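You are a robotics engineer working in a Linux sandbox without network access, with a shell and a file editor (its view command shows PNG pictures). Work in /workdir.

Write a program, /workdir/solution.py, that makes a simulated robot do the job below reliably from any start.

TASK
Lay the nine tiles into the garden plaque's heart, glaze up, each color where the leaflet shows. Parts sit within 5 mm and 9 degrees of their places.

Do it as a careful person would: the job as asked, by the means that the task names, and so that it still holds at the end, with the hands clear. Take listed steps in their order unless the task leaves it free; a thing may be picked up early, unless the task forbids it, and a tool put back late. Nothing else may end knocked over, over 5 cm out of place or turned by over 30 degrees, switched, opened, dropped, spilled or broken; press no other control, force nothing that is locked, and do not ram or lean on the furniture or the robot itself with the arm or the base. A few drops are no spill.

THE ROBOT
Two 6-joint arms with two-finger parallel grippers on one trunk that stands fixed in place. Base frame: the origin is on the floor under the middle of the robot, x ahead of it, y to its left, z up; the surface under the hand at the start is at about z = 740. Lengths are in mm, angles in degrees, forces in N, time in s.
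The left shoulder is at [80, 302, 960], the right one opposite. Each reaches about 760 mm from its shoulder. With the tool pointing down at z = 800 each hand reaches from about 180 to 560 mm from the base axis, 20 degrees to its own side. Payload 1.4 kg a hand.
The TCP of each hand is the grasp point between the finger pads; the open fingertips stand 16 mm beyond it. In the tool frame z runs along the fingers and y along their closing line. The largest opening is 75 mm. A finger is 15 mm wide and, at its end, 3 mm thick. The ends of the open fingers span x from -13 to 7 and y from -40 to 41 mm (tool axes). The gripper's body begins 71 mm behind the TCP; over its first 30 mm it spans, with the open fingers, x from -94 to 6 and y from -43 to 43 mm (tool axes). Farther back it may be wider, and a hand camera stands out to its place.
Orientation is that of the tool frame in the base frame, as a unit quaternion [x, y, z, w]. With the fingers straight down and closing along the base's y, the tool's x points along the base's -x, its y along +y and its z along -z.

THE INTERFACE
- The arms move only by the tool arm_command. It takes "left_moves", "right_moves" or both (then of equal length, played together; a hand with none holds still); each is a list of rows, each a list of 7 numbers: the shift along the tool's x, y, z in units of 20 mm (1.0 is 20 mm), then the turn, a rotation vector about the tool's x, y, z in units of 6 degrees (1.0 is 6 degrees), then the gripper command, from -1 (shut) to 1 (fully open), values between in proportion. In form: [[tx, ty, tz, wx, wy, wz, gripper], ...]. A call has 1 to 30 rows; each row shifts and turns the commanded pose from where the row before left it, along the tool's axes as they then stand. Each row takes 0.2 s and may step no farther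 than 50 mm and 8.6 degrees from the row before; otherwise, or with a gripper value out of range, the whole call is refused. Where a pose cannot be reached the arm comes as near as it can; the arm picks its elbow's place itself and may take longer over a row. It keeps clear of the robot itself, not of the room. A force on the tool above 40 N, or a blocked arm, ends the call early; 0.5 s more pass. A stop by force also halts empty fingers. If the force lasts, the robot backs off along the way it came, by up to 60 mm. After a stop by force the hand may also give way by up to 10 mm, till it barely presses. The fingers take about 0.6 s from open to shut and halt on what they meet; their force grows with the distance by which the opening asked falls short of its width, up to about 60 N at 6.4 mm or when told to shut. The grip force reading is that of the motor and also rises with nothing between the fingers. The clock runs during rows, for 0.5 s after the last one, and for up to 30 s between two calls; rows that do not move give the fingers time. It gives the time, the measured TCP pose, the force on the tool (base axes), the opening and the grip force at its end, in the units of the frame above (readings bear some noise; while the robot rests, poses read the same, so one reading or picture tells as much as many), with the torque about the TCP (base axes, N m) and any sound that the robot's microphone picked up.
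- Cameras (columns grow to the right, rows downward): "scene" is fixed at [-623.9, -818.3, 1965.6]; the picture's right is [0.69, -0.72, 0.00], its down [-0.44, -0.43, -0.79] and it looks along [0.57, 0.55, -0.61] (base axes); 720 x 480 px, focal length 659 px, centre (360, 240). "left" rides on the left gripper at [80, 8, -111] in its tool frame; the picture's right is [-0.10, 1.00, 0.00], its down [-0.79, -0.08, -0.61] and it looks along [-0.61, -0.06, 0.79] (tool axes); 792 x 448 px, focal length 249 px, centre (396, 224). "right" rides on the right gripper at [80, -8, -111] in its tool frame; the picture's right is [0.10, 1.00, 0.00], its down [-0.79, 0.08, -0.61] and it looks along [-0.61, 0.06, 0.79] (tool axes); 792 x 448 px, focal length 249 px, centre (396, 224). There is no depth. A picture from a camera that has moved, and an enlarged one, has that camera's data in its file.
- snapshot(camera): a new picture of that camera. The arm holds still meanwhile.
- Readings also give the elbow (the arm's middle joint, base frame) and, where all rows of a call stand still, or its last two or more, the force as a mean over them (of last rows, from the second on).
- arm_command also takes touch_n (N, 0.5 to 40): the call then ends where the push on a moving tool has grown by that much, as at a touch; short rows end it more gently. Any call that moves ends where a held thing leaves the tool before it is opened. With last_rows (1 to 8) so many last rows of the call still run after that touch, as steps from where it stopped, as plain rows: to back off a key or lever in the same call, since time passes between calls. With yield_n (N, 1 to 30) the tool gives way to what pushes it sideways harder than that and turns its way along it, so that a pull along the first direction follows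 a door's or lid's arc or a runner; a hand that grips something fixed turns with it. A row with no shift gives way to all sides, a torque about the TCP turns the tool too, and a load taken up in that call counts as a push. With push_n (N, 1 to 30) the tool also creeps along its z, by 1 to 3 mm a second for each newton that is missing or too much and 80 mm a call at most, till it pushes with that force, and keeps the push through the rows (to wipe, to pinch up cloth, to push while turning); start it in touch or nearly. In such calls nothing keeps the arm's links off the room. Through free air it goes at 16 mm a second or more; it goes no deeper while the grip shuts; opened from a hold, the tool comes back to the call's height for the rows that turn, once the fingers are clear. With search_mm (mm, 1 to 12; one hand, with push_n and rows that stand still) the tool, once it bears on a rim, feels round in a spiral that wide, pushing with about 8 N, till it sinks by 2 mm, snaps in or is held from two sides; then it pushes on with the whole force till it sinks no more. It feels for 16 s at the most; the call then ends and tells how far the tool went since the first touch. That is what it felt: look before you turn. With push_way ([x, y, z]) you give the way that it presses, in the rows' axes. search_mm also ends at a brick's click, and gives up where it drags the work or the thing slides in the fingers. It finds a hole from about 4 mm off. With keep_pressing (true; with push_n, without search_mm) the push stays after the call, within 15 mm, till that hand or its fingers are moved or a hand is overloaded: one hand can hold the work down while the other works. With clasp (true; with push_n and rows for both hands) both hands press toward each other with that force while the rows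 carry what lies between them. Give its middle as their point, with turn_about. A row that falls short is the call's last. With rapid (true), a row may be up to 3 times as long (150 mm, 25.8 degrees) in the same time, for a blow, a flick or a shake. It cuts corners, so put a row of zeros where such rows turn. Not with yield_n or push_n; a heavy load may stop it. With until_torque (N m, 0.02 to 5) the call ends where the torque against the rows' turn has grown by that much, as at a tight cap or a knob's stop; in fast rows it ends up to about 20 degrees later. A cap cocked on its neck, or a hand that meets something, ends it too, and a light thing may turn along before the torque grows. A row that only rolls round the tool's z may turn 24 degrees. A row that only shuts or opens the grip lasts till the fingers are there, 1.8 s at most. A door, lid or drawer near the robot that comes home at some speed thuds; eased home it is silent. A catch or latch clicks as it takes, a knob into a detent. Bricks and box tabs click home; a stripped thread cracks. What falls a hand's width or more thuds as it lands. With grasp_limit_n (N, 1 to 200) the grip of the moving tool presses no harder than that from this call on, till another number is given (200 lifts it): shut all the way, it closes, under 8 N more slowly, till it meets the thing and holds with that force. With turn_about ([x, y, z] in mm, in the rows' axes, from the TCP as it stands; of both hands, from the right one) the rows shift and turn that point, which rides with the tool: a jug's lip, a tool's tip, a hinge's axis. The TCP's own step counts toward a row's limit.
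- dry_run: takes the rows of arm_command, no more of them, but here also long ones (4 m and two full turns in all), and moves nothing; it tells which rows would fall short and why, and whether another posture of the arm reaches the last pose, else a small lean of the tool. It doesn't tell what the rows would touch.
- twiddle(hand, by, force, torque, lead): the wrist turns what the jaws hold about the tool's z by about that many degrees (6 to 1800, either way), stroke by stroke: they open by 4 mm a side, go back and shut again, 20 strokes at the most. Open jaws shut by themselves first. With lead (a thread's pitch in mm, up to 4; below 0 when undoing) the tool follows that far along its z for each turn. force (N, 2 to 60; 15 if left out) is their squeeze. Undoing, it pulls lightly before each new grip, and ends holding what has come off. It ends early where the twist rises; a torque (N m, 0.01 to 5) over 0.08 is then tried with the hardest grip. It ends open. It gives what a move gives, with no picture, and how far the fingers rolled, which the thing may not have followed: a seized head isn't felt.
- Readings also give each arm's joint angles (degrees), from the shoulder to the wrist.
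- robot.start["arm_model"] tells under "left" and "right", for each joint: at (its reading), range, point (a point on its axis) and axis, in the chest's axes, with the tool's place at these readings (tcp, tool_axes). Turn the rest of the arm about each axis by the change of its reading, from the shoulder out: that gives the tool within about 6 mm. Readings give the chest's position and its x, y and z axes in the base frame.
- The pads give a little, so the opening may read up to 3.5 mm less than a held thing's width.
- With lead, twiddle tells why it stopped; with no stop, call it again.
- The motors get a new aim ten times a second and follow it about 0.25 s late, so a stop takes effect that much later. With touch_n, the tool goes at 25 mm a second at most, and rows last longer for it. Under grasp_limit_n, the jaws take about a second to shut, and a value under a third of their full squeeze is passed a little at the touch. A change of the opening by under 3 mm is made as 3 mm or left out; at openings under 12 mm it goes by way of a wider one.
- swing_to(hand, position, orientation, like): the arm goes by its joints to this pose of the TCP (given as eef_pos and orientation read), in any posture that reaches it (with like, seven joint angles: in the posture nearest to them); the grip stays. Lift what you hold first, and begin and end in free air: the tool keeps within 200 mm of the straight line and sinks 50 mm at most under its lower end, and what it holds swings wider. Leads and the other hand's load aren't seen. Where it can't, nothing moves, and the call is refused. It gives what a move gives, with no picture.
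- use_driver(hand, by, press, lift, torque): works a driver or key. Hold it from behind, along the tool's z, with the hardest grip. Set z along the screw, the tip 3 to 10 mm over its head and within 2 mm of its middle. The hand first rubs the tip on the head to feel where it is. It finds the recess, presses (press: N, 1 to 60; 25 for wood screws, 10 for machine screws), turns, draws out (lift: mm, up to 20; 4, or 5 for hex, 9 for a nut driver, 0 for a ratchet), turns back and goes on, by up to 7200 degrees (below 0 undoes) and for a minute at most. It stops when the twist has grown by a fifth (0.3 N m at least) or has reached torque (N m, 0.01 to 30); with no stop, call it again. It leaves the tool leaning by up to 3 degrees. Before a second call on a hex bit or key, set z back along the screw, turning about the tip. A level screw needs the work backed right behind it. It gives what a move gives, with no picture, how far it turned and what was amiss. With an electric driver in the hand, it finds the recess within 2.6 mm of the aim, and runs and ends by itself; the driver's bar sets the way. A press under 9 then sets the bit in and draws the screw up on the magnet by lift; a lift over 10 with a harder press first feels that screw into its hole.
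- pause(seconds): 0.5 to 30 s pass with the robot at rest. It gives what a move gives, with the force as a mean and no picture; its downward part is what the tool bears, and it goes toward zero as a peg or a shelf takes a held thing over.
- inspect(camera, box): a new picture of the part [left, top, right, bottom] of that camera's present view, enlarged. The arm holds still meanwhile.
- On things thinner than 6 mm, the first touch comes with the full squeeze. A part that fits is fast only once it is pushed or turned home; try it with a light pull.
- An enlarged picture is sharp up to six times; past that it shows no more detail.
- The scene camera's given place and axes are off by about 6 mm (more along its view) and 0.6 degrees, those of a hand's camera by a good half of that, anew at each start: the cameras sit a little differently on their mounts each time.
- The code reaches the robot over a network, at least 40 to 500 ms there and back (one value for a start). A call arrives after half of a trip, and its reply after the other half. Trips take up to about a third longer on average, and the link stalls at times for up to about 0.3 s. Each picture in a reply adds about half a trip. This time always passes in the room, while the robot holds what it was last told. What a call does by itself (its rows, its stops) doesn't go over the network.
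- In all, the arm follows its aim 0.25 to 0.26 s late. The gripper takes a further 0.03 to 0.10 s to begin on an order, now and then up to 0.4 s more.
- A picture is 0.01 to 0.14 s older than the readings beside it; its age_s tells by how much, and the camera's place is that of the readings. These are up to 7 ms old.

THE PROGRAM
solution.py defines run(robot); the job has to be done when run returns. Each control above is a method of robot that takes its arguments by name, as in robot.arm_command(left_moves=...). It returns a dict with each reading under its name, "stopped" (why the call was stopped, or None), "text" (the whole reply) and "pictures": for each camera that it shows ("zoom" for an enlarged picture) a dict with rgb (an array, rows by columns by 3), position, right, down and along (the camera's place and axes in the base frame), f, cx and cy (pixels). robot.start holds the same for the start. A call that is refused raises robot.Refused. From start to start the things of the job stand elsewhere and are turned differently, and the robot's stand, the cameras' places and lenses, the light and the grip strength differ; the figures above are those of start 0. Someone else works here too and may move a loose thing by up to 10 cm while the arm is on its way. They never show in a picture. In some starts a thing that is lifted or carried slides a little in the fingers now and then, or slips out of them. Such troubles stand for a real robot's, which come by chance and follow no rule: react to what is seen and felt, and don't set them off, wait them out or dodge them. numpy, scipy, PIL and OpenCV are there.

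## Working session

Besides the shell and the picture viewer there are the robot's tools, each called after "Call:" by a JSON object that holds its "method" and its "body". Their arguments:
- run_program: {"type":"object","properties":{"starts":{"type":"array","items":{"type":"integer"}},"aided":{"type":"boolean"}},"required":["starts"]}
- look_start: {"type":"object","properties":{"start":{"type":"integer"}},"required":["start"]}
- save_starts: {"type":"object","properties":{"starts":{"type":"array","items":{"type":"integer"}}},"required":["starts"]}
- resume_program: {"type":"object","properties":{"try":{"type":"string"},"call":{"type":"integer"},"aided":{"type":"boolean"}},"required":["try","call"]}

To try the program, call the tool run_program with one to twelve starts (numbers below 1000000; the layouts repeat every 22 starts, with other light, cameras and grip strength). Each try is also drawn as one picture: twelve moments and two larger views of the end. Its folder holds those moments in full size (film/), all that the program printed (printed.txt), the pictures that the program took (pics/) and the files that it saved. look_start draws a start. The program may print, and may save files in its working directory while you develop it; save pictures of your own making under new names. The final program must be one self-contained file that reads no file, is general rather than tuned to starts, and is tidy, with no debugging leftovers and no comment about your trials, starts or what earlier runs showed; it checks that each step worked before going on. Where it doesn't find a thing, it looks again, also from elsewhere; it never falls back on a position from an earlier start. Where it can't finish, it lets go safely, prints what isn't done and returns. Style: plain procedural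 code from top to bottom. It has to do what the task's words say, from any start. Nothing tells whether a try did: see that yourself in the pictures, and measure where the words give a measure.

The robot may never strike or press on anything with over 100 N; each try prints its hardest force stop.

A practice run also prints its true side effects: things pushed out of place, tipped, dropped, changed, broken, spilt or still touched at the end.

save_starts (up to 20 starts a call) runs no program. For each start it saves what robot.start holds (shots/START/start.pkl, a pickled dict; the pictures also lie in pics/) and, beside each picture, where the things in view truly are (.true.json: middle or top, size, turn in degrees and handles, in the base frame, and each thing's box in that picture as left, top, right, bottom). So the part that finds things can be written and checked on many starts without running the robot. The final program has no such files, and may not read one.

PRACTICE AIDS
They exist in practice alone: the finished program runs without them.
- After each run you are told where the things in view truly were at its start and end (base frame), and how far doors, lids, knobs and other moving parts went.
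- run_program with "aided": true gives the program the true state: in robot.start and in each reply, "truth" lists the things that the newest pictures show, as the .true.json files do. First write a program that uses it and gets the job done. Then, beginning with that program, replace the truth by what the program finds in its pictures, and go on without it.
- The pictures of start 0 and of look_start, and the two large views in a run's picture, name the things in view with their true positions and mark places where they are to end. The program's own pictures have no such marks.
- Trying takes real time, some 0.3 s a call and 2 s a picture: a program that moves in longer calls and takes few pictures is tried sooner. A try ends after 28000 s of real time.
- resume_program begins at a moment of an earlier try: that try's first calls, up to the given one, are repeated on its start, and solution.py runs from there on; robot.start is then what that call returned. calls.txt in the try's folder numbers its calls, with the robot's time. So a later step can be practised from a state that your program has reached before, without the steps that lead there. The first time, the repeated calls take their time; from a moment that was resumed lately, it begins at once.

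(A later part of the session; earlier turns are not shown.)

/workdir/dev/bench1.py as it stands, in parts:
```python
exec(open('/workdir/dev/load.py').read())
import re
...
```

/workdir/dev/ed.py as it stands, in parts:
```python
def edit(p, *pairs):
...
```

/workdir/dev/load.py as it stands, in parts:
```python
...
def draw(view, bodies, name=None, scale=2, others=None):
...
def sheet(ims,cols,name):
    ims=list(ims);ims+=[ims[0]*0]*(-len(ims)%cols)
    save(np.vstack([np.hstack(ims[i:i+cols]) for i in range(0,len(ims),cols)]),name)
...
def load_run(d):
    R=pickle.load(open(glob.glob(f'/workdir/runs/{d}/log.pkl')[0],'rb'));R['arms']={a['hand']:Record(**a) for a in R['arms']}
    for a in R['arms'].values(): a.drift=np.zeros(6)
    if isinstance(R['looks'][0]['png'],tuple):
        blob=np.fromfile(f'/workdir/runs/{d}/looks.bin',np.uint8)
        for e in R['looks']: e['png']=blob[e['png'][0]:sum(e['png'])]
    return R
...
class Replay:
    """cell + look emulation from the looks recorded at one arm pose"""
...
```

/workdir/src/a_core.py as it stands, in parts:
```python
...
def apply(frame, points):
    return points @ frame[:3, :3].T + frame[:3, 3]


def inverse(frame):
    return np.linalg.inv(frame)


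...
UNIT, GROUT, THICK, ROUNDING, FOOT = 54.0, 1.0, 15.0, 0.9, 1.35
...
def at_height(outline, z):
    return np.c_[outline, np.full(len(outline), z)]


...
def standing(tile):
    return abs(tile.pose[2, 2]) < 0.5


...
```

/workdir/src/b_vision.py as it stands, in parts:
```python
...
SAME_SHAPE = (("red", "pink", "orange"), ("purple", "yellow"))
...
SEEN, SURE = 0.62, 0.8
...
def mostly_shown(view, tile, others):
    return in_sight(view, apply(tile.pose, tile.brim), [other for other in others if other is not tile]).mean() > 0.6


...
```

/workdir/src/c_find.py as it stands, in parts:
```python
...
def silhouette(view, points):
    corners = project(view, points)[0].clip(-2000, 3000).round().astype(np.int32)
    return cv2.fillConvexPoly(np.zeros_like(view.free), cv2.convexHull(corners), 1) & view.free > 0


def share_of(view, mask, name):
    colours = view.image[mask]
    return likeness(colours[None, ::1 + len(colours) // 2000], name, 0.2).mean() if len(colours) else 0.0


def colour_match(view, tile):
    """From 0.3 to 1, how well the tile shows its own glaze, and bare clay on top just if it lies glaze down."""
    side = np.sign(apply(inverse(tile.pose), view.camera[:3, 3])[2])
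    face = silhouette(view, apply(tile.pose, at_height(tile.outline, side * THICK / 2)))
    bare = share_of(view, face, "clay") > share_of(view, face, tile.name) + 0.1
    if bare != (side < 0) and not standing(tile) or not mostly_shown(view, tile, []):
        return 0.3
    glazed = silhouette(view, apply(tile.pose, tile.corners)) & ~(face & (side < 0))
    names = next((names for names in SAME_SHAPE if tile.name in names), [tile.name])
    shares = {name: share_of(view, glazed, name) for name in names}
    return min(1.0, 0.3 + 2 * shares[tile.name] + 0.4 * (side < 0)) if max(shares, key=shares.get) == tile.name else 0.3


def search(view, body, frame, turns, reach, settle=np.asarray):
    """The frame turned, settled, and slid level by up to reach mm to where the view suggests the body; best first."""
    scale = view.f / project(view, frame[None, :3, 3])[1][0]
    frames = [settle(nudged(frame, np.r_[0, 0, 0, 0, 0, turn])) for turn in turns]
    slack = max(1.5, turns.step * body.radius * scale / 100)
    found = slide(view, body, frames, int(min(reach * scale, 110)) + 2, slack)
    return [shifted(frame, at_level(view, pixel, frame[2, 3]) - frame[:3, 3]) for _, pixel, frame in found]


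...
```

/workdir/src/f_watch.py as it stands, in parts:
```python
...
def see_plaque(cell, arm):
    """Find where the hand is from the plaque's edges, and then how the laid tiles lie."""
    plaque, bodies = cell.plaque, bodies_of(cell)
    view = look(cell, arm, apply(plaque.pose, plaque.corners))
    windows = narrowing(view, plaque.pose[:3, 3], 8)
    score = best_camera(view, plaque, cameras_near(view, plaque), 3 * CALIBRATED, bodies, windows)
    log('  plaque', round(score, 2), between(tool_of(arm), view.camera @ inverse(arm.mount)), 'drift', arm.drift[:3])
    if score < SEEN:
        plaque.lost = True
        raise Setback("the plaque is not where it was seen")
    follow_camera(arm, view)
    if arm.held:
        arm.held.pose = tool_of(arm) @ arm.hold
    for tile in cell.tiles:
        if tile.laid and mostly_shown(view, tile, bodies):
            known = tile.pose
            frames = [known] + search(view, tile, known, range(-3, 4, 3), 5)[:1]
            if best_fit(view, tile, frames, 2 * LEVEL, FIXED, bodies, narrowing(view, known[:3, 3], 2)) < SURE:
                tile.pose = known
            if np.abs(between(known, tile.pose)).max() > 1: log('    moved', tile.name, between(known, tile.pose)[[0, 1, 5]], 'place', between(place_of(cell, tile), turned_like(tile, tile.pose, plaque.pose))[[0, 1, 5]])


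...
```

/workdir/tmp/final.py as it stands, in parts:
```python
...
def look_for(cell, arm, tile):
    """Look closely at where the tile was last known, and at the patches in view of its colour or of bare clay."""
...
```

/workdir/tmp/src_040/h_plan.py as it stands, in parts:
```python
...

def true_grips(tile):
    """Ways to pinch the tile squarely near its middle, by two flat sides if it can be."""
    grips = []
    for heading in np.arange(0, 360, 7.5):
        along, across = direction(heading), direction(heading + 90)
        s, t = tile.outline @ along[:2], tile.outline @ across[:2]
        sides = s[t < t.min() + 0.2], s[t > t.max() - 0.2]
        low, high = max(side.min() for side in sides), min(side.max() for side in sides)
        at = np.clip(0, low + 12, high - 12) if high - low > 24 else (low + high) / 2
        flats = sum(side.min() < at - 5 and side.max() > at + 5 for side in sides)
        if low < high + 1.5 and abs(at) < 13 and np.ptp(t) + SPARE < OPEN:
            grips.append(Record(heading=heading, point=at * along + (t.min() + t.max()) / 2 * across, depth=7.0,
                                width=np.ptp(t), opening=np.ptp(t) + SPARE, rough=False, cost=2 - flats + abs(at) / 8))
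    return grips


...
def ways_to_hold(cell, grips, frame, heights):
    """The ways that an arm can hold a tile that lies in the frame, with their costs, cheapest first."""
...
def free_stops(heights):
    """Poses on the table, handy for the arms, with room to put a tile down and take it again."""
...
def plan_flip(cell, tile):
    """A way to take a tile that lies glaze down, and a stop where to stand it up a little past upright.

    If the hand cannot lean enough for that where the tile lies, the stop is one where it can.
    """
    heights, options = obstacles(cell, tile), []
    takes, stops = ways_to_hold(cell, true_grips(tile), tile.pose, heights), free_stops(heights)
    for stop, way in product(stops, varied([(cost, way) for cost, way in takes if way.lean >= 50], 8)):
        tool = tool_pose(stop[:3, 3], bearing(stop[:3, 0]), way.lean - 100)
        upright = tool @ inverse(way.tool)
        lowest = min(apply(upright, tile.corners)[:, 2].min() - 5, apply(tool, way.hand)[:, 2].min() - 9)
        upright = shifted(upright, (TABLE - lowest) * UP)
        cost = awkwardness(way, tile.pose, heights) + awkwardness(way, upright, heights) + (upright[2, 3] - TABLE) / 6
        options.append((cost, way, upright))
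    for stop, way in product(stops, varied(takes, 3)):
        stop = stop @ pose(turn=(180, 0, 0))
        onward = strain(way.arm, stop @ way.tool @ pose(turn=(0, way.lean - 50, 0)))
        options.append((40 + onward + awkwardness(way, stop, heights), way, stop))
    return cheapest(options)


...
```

```bash
cd /workdir; python3 - <<'E'
import sys; sys.path.insert(0,'/workdir/dev')
from ed import edit
edit('src/c_find.py',
(('def colour_match(view, tile):','\n\n\ndef search('),
'''def facing_side(view, tile):
    """Which face of the tile the camera sees, 1 the glazed or -1 the bare one, and where in the picture."""
    side = np.sign(apply(inverse(tile.pose), view.camera[:3, 3])[2])
    return side, silhouette(view, apply(tile.pose, at_height(tile.outline, side * THICK / 2)))


def wrong_side_up(view, tile):
    """Whether the picture plainly shows clay where the pose has glaze, or the reverse; glare shows neither."""
    side, face = facing_side(view, tile)
    clay, glaze = share_of(view, face, "clay"), share_of(view, face, tile.name)
    wrong = glaze > 0.5 and clay < 0.3 if side < 0 else clay > 0.55 and (glaze < 0.3 or tile.name == "white")
    return wrong and not standing(tile)


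def colour_match(view, tile):
    """From 0.3 to 1, how well the tile shows its own glaze, and bare clay where it should."""
    if wrong_side_up(view, tile) or not mostly_shown(view, tile, []):
        return 0.3
    side, face = facing_side(view, tile)
    back = face & (side < 0)
    glazed = silhouette(view, apply(tile.pose, tile.corners)) & ~back
    names = next((names for names in SAME_SHAPE if tile.name in names), [tile.name])
    shares = {name: share_of(view, glazed, name) for name in names}
    if max(shares, key=shares.get) != tile.name:
        return 0.3
    return min(1.0, 0.3 + 2 * shares[tile.name] + 0.4 * share_of(view, back, "clay"))'''))
edit('src/f_watch.py',
('''    if score < SEEN:
        tile.pose = known
        return score
    follow_camera''','''    if score < SEEN or wrong_side_up(view, tile):
        tile.pose = known
        return 0.0
    follow_camera'''))
edit('src/h_plan.py',
('''def true_grips(tile):
    """Ways to pinch the tile squarely near its middle, by two flat sides if it can be."""''',
'''def true_grips(tile, depth=7.0):
    """Ways to pinch the tile squarely near its middle and so deep, by two flat sides if it can be."""'''),
('''point=at * along + (t.min() + t.max()) / 2 * across, depth=7.0,''','''point=at * along + (t.min() + t.max()) / 2 * across, depth=depth,'''),
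('''    takes, stops = ways_to_hold(cell, true_grips(tile), tile.pose, heights), free_stops(heights)
''','''    deep, shallow = (ways_to_hold(cell, true_grips(tile, depth), tile.pose, heights) for depth in (11.0, 8.0))
    takes, stops = deep or shallow, free_stops(heights)
'''))
E
grep -n "grip_pose" -A4 src/h_plan.py | head -8; cd dev; cat bench1.py
```

```text
89:def grip_pose(grip, lean):
90-    """The tool in the tile's frame, with the fingers' lowest corner at the grip's depth below the glaze."""
91-    tool = tool_pose((0, 0, 0), grip.heading, lean)
92-    return shifted(tool, np.r_[(grip.point - apply(tool, PAD))[:2], THICK / 2 - grip.depth - apply(tool, CORNER)[2]])
93-
--
107:            tool = np.diag([1, 1, side, 1]) @ grip_pose(grip, lean) @ np.diag([1, side, 1, 1])
108-            for arm in cell.arms:
exec(open('/workdir/dev/load.py').read())
import re
from multiprocessing import Pool
def log(*a): pass
def cases(run):
    L=open(f'/workdir/runs/{run}/log.txt').read().split('\n'); out=[]; name=None
    for l in L:
        m=re.search(r'PLAN (?:topple )?(\w+)',l)
        if m and 'None None None' not in l: name=m[1]
        if 'SETBACK dropped' in l or 'left the tool' in l and 'SETBACK' in l: out.append([run,name,float(l[:6]),None])
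        if out and out[-1][3] is None and ' locate '+out[-1][1] in l and float(l[:6])>out[-1][2]: out[-1][3]=float(l[:6])
    return [c for c in out if c[3]]
def one(c):
    global look
    run,name,t0,t=c; rp=Replay(run,t); look=rp.look; tile=rp.T[name]; tile.lost=True; tile.laid=False
    tic=time.process_time()
    try: look_for(rp.cell,rp.arm,tile)
    except Setback as e: return c,str(e),None
    tic=time.process_time()-tic
    v=rp.look(rp.cell,rp.arm,surroundings(tile,tile.pose,5)); s=support(v,tile,bodies_of(rp.cell))
    im=draw(v,[tile],scale=1,others=bodies_of(rp.cell)); p=project(v,tile.pose[None,:3,3])[0][0]; k=v.f/project(v,tile.pose[None,:3,3])[1][0]
    z=2.0/k; im=cv2.warpAffine(im,np.array([[-z,0,130+z*p[0]],[0,-z,110+z*p[1]]]),(260,220),flags=cv2.INTER_AREA)
    cv2.putText(im,'%s %s %d'%(run[-3:],name,t),(3,14),0,.5,(255,255,0),1); cv2.putText(im,('LOST ' if tile.lost else '')+'%.2f up%.2f z%.0f %.0fs'%(s,tile.pose[2,2],tile.pose[2,3]-740,tic),(3,214),0,.5,(255,0,0) if tile.lost else (0,0,0),2 if tile.lost else 1)
    return c,'',im
if __name__=='__main__':
    cv2.setNumThreads(1)
    C=[c for r in sys.argv[1:] for d in sorted(glob.glob('/workdir/runs/'+r+'*')) for c in cases(d.split('/')[-1])]
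    with Pool(min(6,os.cpu_count())) as p: res=p.map(one,C,1)
    for c,m,im in res:
        if m: print(c,m)
    sheet([im for _,_,im in res if im is not None],7,'a')
```

```bash
cd /workdir/dev; OMP_NUM_THREADS=1 timeout 560 python3 bench1.py 037 041_start228 041_start237
```

```text
(no output)
```

View /workdir/tmp/a.png

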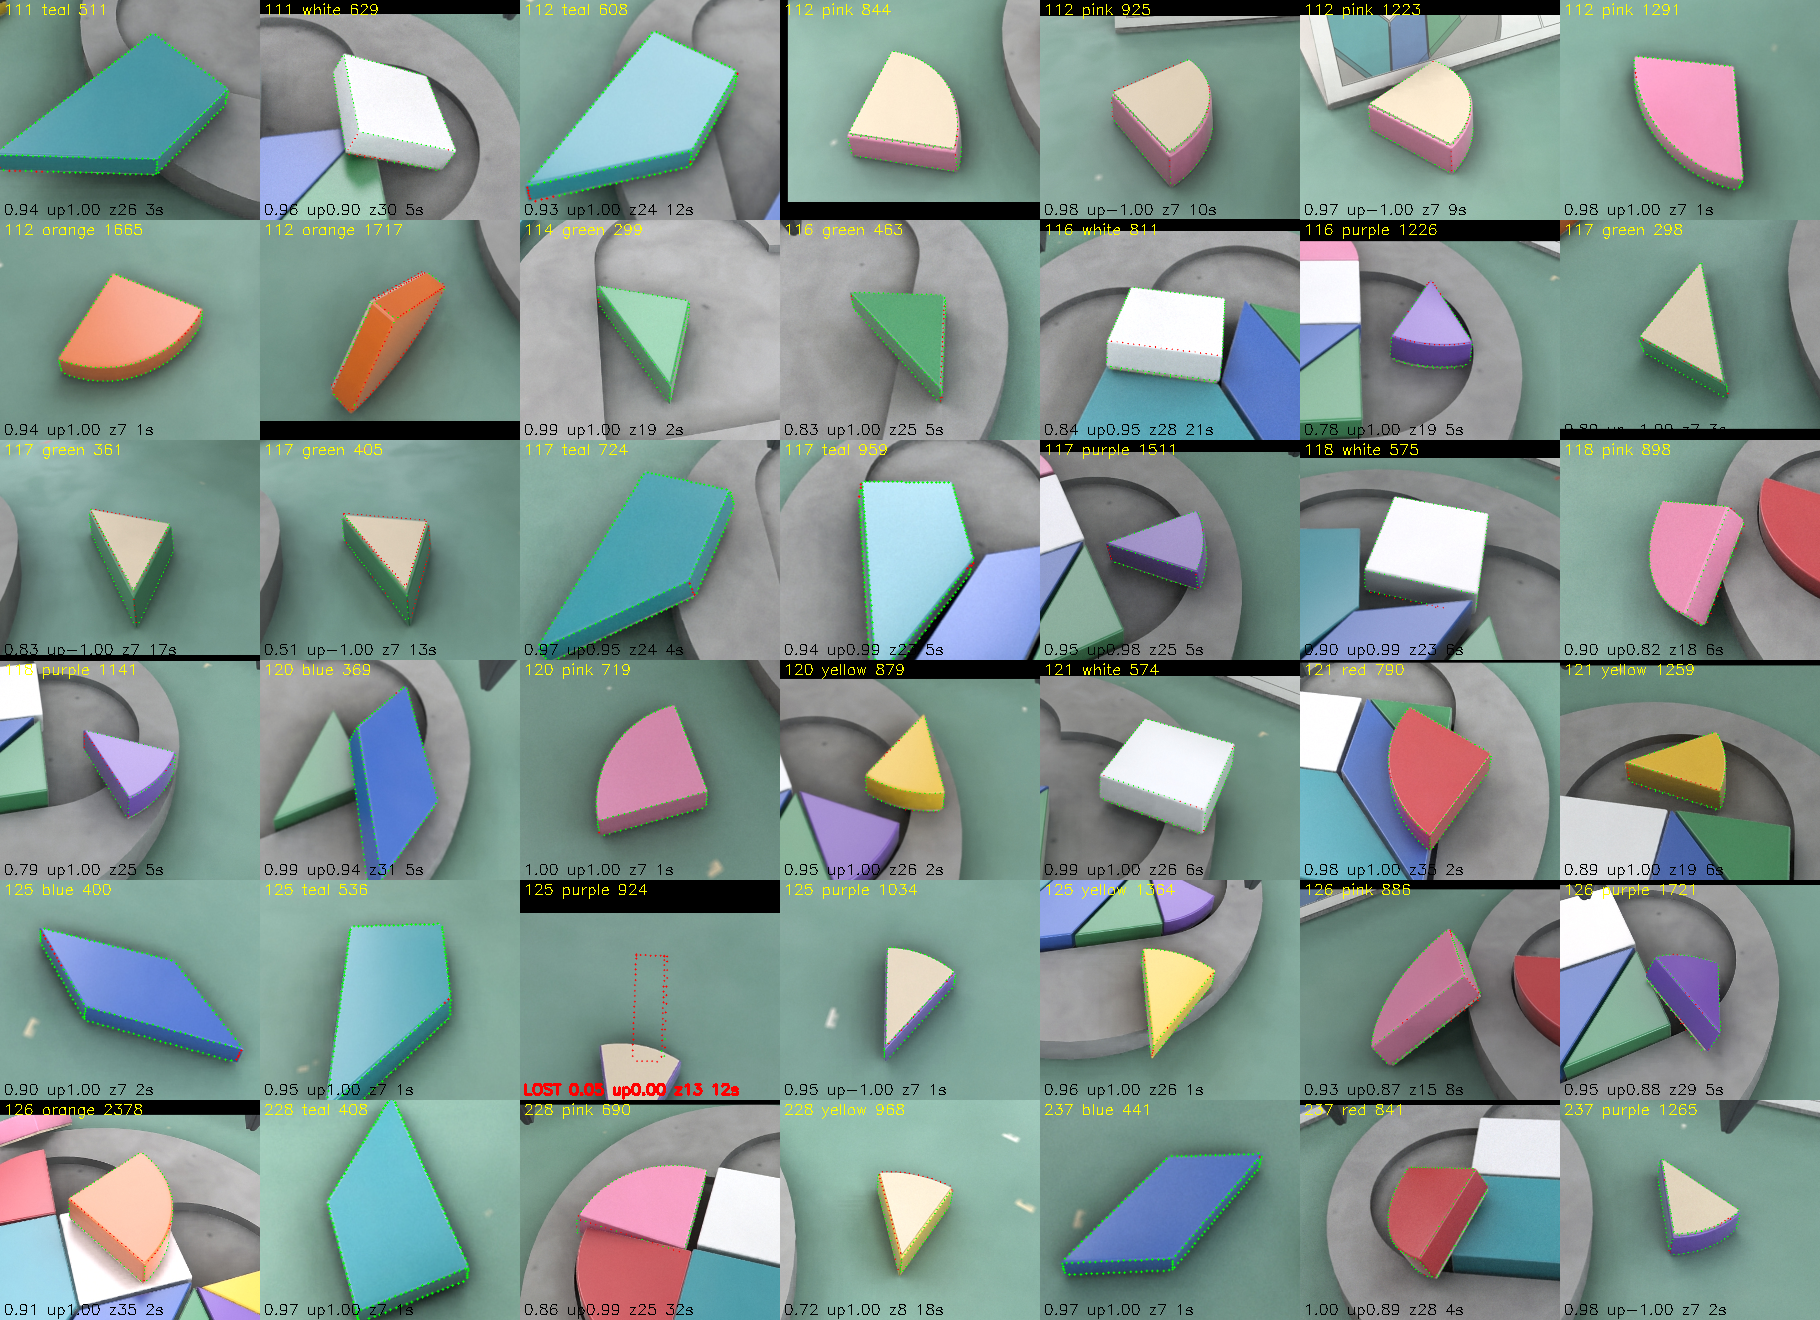

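```bash
cd /workdir/dev; cat > t47.py <<'E'
exec(open('load.py').read())
ims=[]
for run,t,name in (('041_start228',968.3,'yellow'),('037_start117',405,'green')):
    R=load_run(run); t=min((e['t'] for e in R['looks']),key=lambda x:abs(x-t))
    rp=Replay(run,t,R); look=rp.look; tile=rp.T[name]; tile.lost=True; tile.laid=False
    look_for(rp.cell,rp.arm,tile)
    v=rp.view; side,face=facing_side(v,tile); print(side,share_of(v,face,'clay'),share_of(v,face,name),np.median(v.image[face],axis=0),rp.ids)
    ims.append(draw(v,[tile],scale=1)[::-1,::-1])
sheet(ims,2,'a')
E
python3 t47.py
```

```text
    rest yellow [0.  0.  1.  7.5] 0.88
    rest yellow [ 0.   0.  -1.   7.5] 0.64
    rest yellow [ 0.71  0.71  0.   12.52] 0.3
    rest yellow [-0.9   0.44  0.   17.63] 0.4
    rest yellow [-0.95  0.32  0.   17.63] 0.35
    rest yellow [-0.   -1.    0.   12.52] 0.32
  locate yellow 0.88 [  8.46 -10.95   0.    -0.    -0.   -39.71] cam [ 0.21 -0.26 -1.43] place  up 1.0
    rest yellow [0.  0.  1.  7.5] 0.3
    rest yellow [ 0.   0.  -1.   7.5] 0.73
    rest yellow [ 0.71  0.71  0.   12.52] 0.4
    rest yellow [-0.9   0.44  0.   17.63] 0.47
    rest yellow [-0.95  0.32  0.   17.63] 0.38
    rest yellow [-0.   -1.    0.   12.52] 0.33
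  locate yellow 0.3 [-19.94   1.5   -0.    -0.    -0.   -39.93] cam [ 0.18 -0.26  0.45] place  up 1.0
    rest yellow [0.  0.  1.  7.5] 0.3
    rest yellow [ 0.   0.  -1.   7.5] 0.78
    rest yellow [ 0.71  0.71  0.   12.52] 0.35
    rest yellow [-0.9   0.44  0.   17.63] 0.31
    rest yellow [-0.95  0.32  0.   17.63] 0.41
    rest yellow [-0.   -1.    0.   12.52] 0.4
  locate yellow 0.3 [ -4.01   5.3   -0.    -0.    -0.   -39.69] cam [ 0.07 -0.13  0.33] place  up 1.0
  propped? flat 0.51 tilted 0.50 [-0.    0.01  0.02  0.23  0.17  0.  ]
    rest yellow [0.  0.  1.  7.5] 0.16
    rest yellow [ 0.   0.  -1.   7.5] 0.16
    rest yellow [ 0.71  0.71  0.   12.52] 0.13
    rest yellow [-0.9   0.44  0.   17.63] 0.09
    rest yellow [-0.95  0.32  0.   17.63] 0.12
    rest yellow [-0.   -1.    0.   12.52] 0.15
  locate yellow 0.15 [  0.    20.8    0.     0.    -0.   -11.38] cam [-0.04 -0.03 -0.04] place  up 1.0
    rest yellow [0.  0.  1.  7.5] 0.71
    rest yellow [ 0.   0.  -1.   7.5] 0.21
    rest yellow [ 0.71  0.71  0.   12.52] 0.54
    rest yellow [-0.9   0.44  0.   17.63] 0.16
    rest yellow [-0.95  0.32  0.   17.63] 0.53
    rest yellow [-0.   -1.    0.   12.52] 0.2
  locate yellow 0.72 [27.1  14.94  0.   -0.    0.   68.88] cam [ 0.02  0.17 -0.03] place  up 1.0
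    rest yellow [0.  0.  1.  7.5] 0.19
    rest yellow [ 0.   0.  -1.   7.5] 0.15
    rest yellow [ 0.71  0.71  0.   12.52] 0.22
    rest yellow [-0.9   0.44  0.   17.63] 0.16
    rest yellow [-0.95  0.32  0.   17.63] 0.12
    rest yellow [-0.   -1.    0.   12.52] 0.18
  locate yellow 0.19 [ 10.95   4.5   -0.     0.     0.   -42.03] cam [ 0.11 -0.05  0.09] place  up 1.0
1.0 0.71004134 0.32858384 [225. 211. 187.] [140, 141, 142]
    rest green [0.  0.  1.  7.5] 0.1
    rest green [ 0.   0.  -1.   7.5] 0.73
    rest green [ 0.    1.    0.   16.86] 0.42
    rest green [-1.    0.    0.   16.86] 0.47
    rest green [ 0.71 -0.71  0.   11.92] 0.41
  locate green 0.23 [   0.37  -20.38    0.     -0.     -0.   -126.43] cam [-0.02 -0.39 -0.45] place  up 1.0
    rest green [0.  0.  1.  7.5] 0.22
    rest green [ 0.   0.  -1.   7.5] 0.86
    rest green [ 0.    1.    0.   16.86] 0.23
    rest green [-1.    0.    0.   16.86] 0.27
    rest green [ 0.71 -0.71  0.   11.92] 0.36
  locate green 0.86 [-13.79   3.58  -0.    51.16 172.58  -0.  ] cam [0.08 0.33 0.52] place  up -1.0
    rest green [0.  0.  1.  7.5] 0.24
    rest green [ 0.   0.  -1.   7.5] 0.84
    rest green [ 0.    1.    0.   16.86] 0.37
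    rest green [-1.    0.    0.   16.86] 0.32
    rest green [ 0.71 -0.71  0.   11.92] 0.38
  locate green 0.84 [   1.89    3.18    0.    -52.04 -172.31    0.  ] cam [ 0.02 -0.05 -0.36] place  up -1.0
    rest green [0.  0.  1.  7.5] 0.26
    rest green [ 0.   0.  -1.   7.5] 0.83
    rest green [ 0.    1.    0.   16.86] 0.45
    rest green [-1.    0.    0.   16.86] 0.37
    rest green [ 0.71 -0.71  0.   11.92] 0.44
  locate green 0.83 [  -1.65  -27.09   -0.    -51.91 -172.35   -0.  ] cam [ 0.14  0.38 -0.06] place  up -1.0
    rest green [0.  0.  1.  7.5] 0.43
    rest green [ 0.   0.  -1.   7.5] 0.12
    rest green [ 0.    1.    0.   16.86] 0.5
    rest green [-1.    0.    0.   16.86] 0.51
    rest green [ 0.71 -0.71  0.   11.92] 0.57
  locate green 0.29 [  1.39 -14.9   -0.     0.     0.   160.21] cam [-0.24 -0.13 -0.07] place  up -1.0
-1.0 0.8795826 0.00564446 [219. 205. 183.] [47]
```

View /workdir/tmp/a.png

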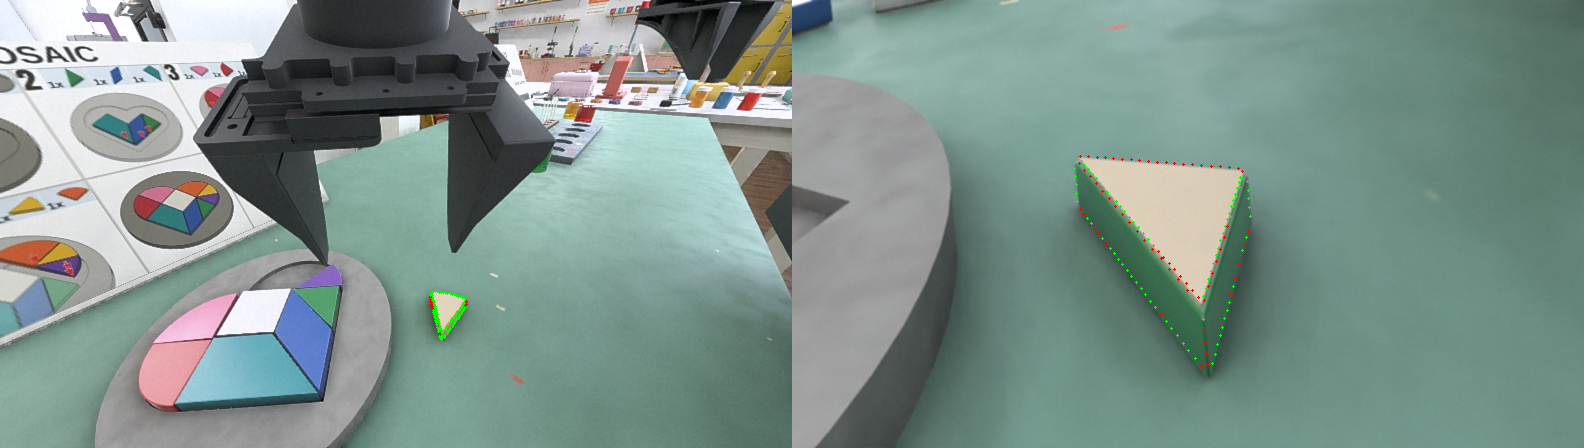

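```bash
cd /workdir; ls; wc -l src/*; cat dev/final.sh; cat dev/build.sh
```

```text
__pycache__
dev
pics
runs
shots
solution.py
src
start0
tmp
   10 src/HEAD.txt
  299 src/a_core.py
  222 src/b_vision.py
  133 src/c_find.py
  188 src/d_move.py
   97 src/e_learn.py
   74 src/e_map.py
  147 src/f_watch.py
  103 src/g_survey.py
  313 src/h_plan.py
  208 src/i_work.py
  111 src/j_main.py
 1905 total
#!/bin/bash
# builds the tidy program into $1 (default solution.py)
cd /workdir; out=${1:-solution.py}
cat src/HEAD.txt src/[a-w]_*.py | grep -v -E "^\s*(if .*: )?log\(" > $out
python3 -c "
import re,sys
s=open('$out').read(); open('$out','w').write(re.sub(r'\n+(# -----)',r'\n\n\n\1',s).rstrip()+'\n')"
python3 -m py_compile $out
python3 - $out <<'P'
import ast,sys,re,builtins
src=open(sys.argv[1]).read(); tree=ast.parse(src); L=src.split('\n')
print(len(L),'lines')
for i,l in enumerate(L,1):
    if len(l)>120: print('long',i,len(l),l.strip()[:50])
    if re.search(r'\b(DEV|log)\b',l) or l!=l.rstrip(): print('dev',i,l)
loads=[n.id for n in ast.walk(tree) if isinstance(n,ast.Name) and isinstance(n.ctx,ast.Load)]
for n in tree.body:
    names=[n.name] if isinstance(n,(ast.FunctionDef,ast.ClassDef)) else [a.asname or a.name for a in n.names] if isinstance(n,(ast.Import,ast.ImportFrom)) else [x.id for t in getattr(n,'targets',[]) for x in ast.walk(t) if isinstance(x,ast.Name)]
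    for m in names:
        if m not in loads and m!='run': print('unused',m)
    if isinstance(n,ast.FunctionDef):
        ld={x.id for x in ast.walk(n) if isinstance(x,ast.Name) and isinstance(x.ctx,ast.Load)}
        st={x.id for x in ast.walk(n) if isinstance(x,ast.Name) and isinstance(x.ctx,ast.Store)}|{a.arg for a in n.args.args}
        if st-ld-{'_'}: print('unused local',n.name,st-ld-{'_'})
        if L[n.lineno-2].strip() or L[n.lineno-3].strip(): print('spacing',n.name)
print('blank runs',[src[:m.start()].count('\n') for m in re.finditer(r'\n{4,}',src)])
P
#!/bin/bash
cd /workdir && cat src/[a-w]_*.py dev/harness.py dev/$1.py > solution.py && python3 -m py_compile solution.py
```

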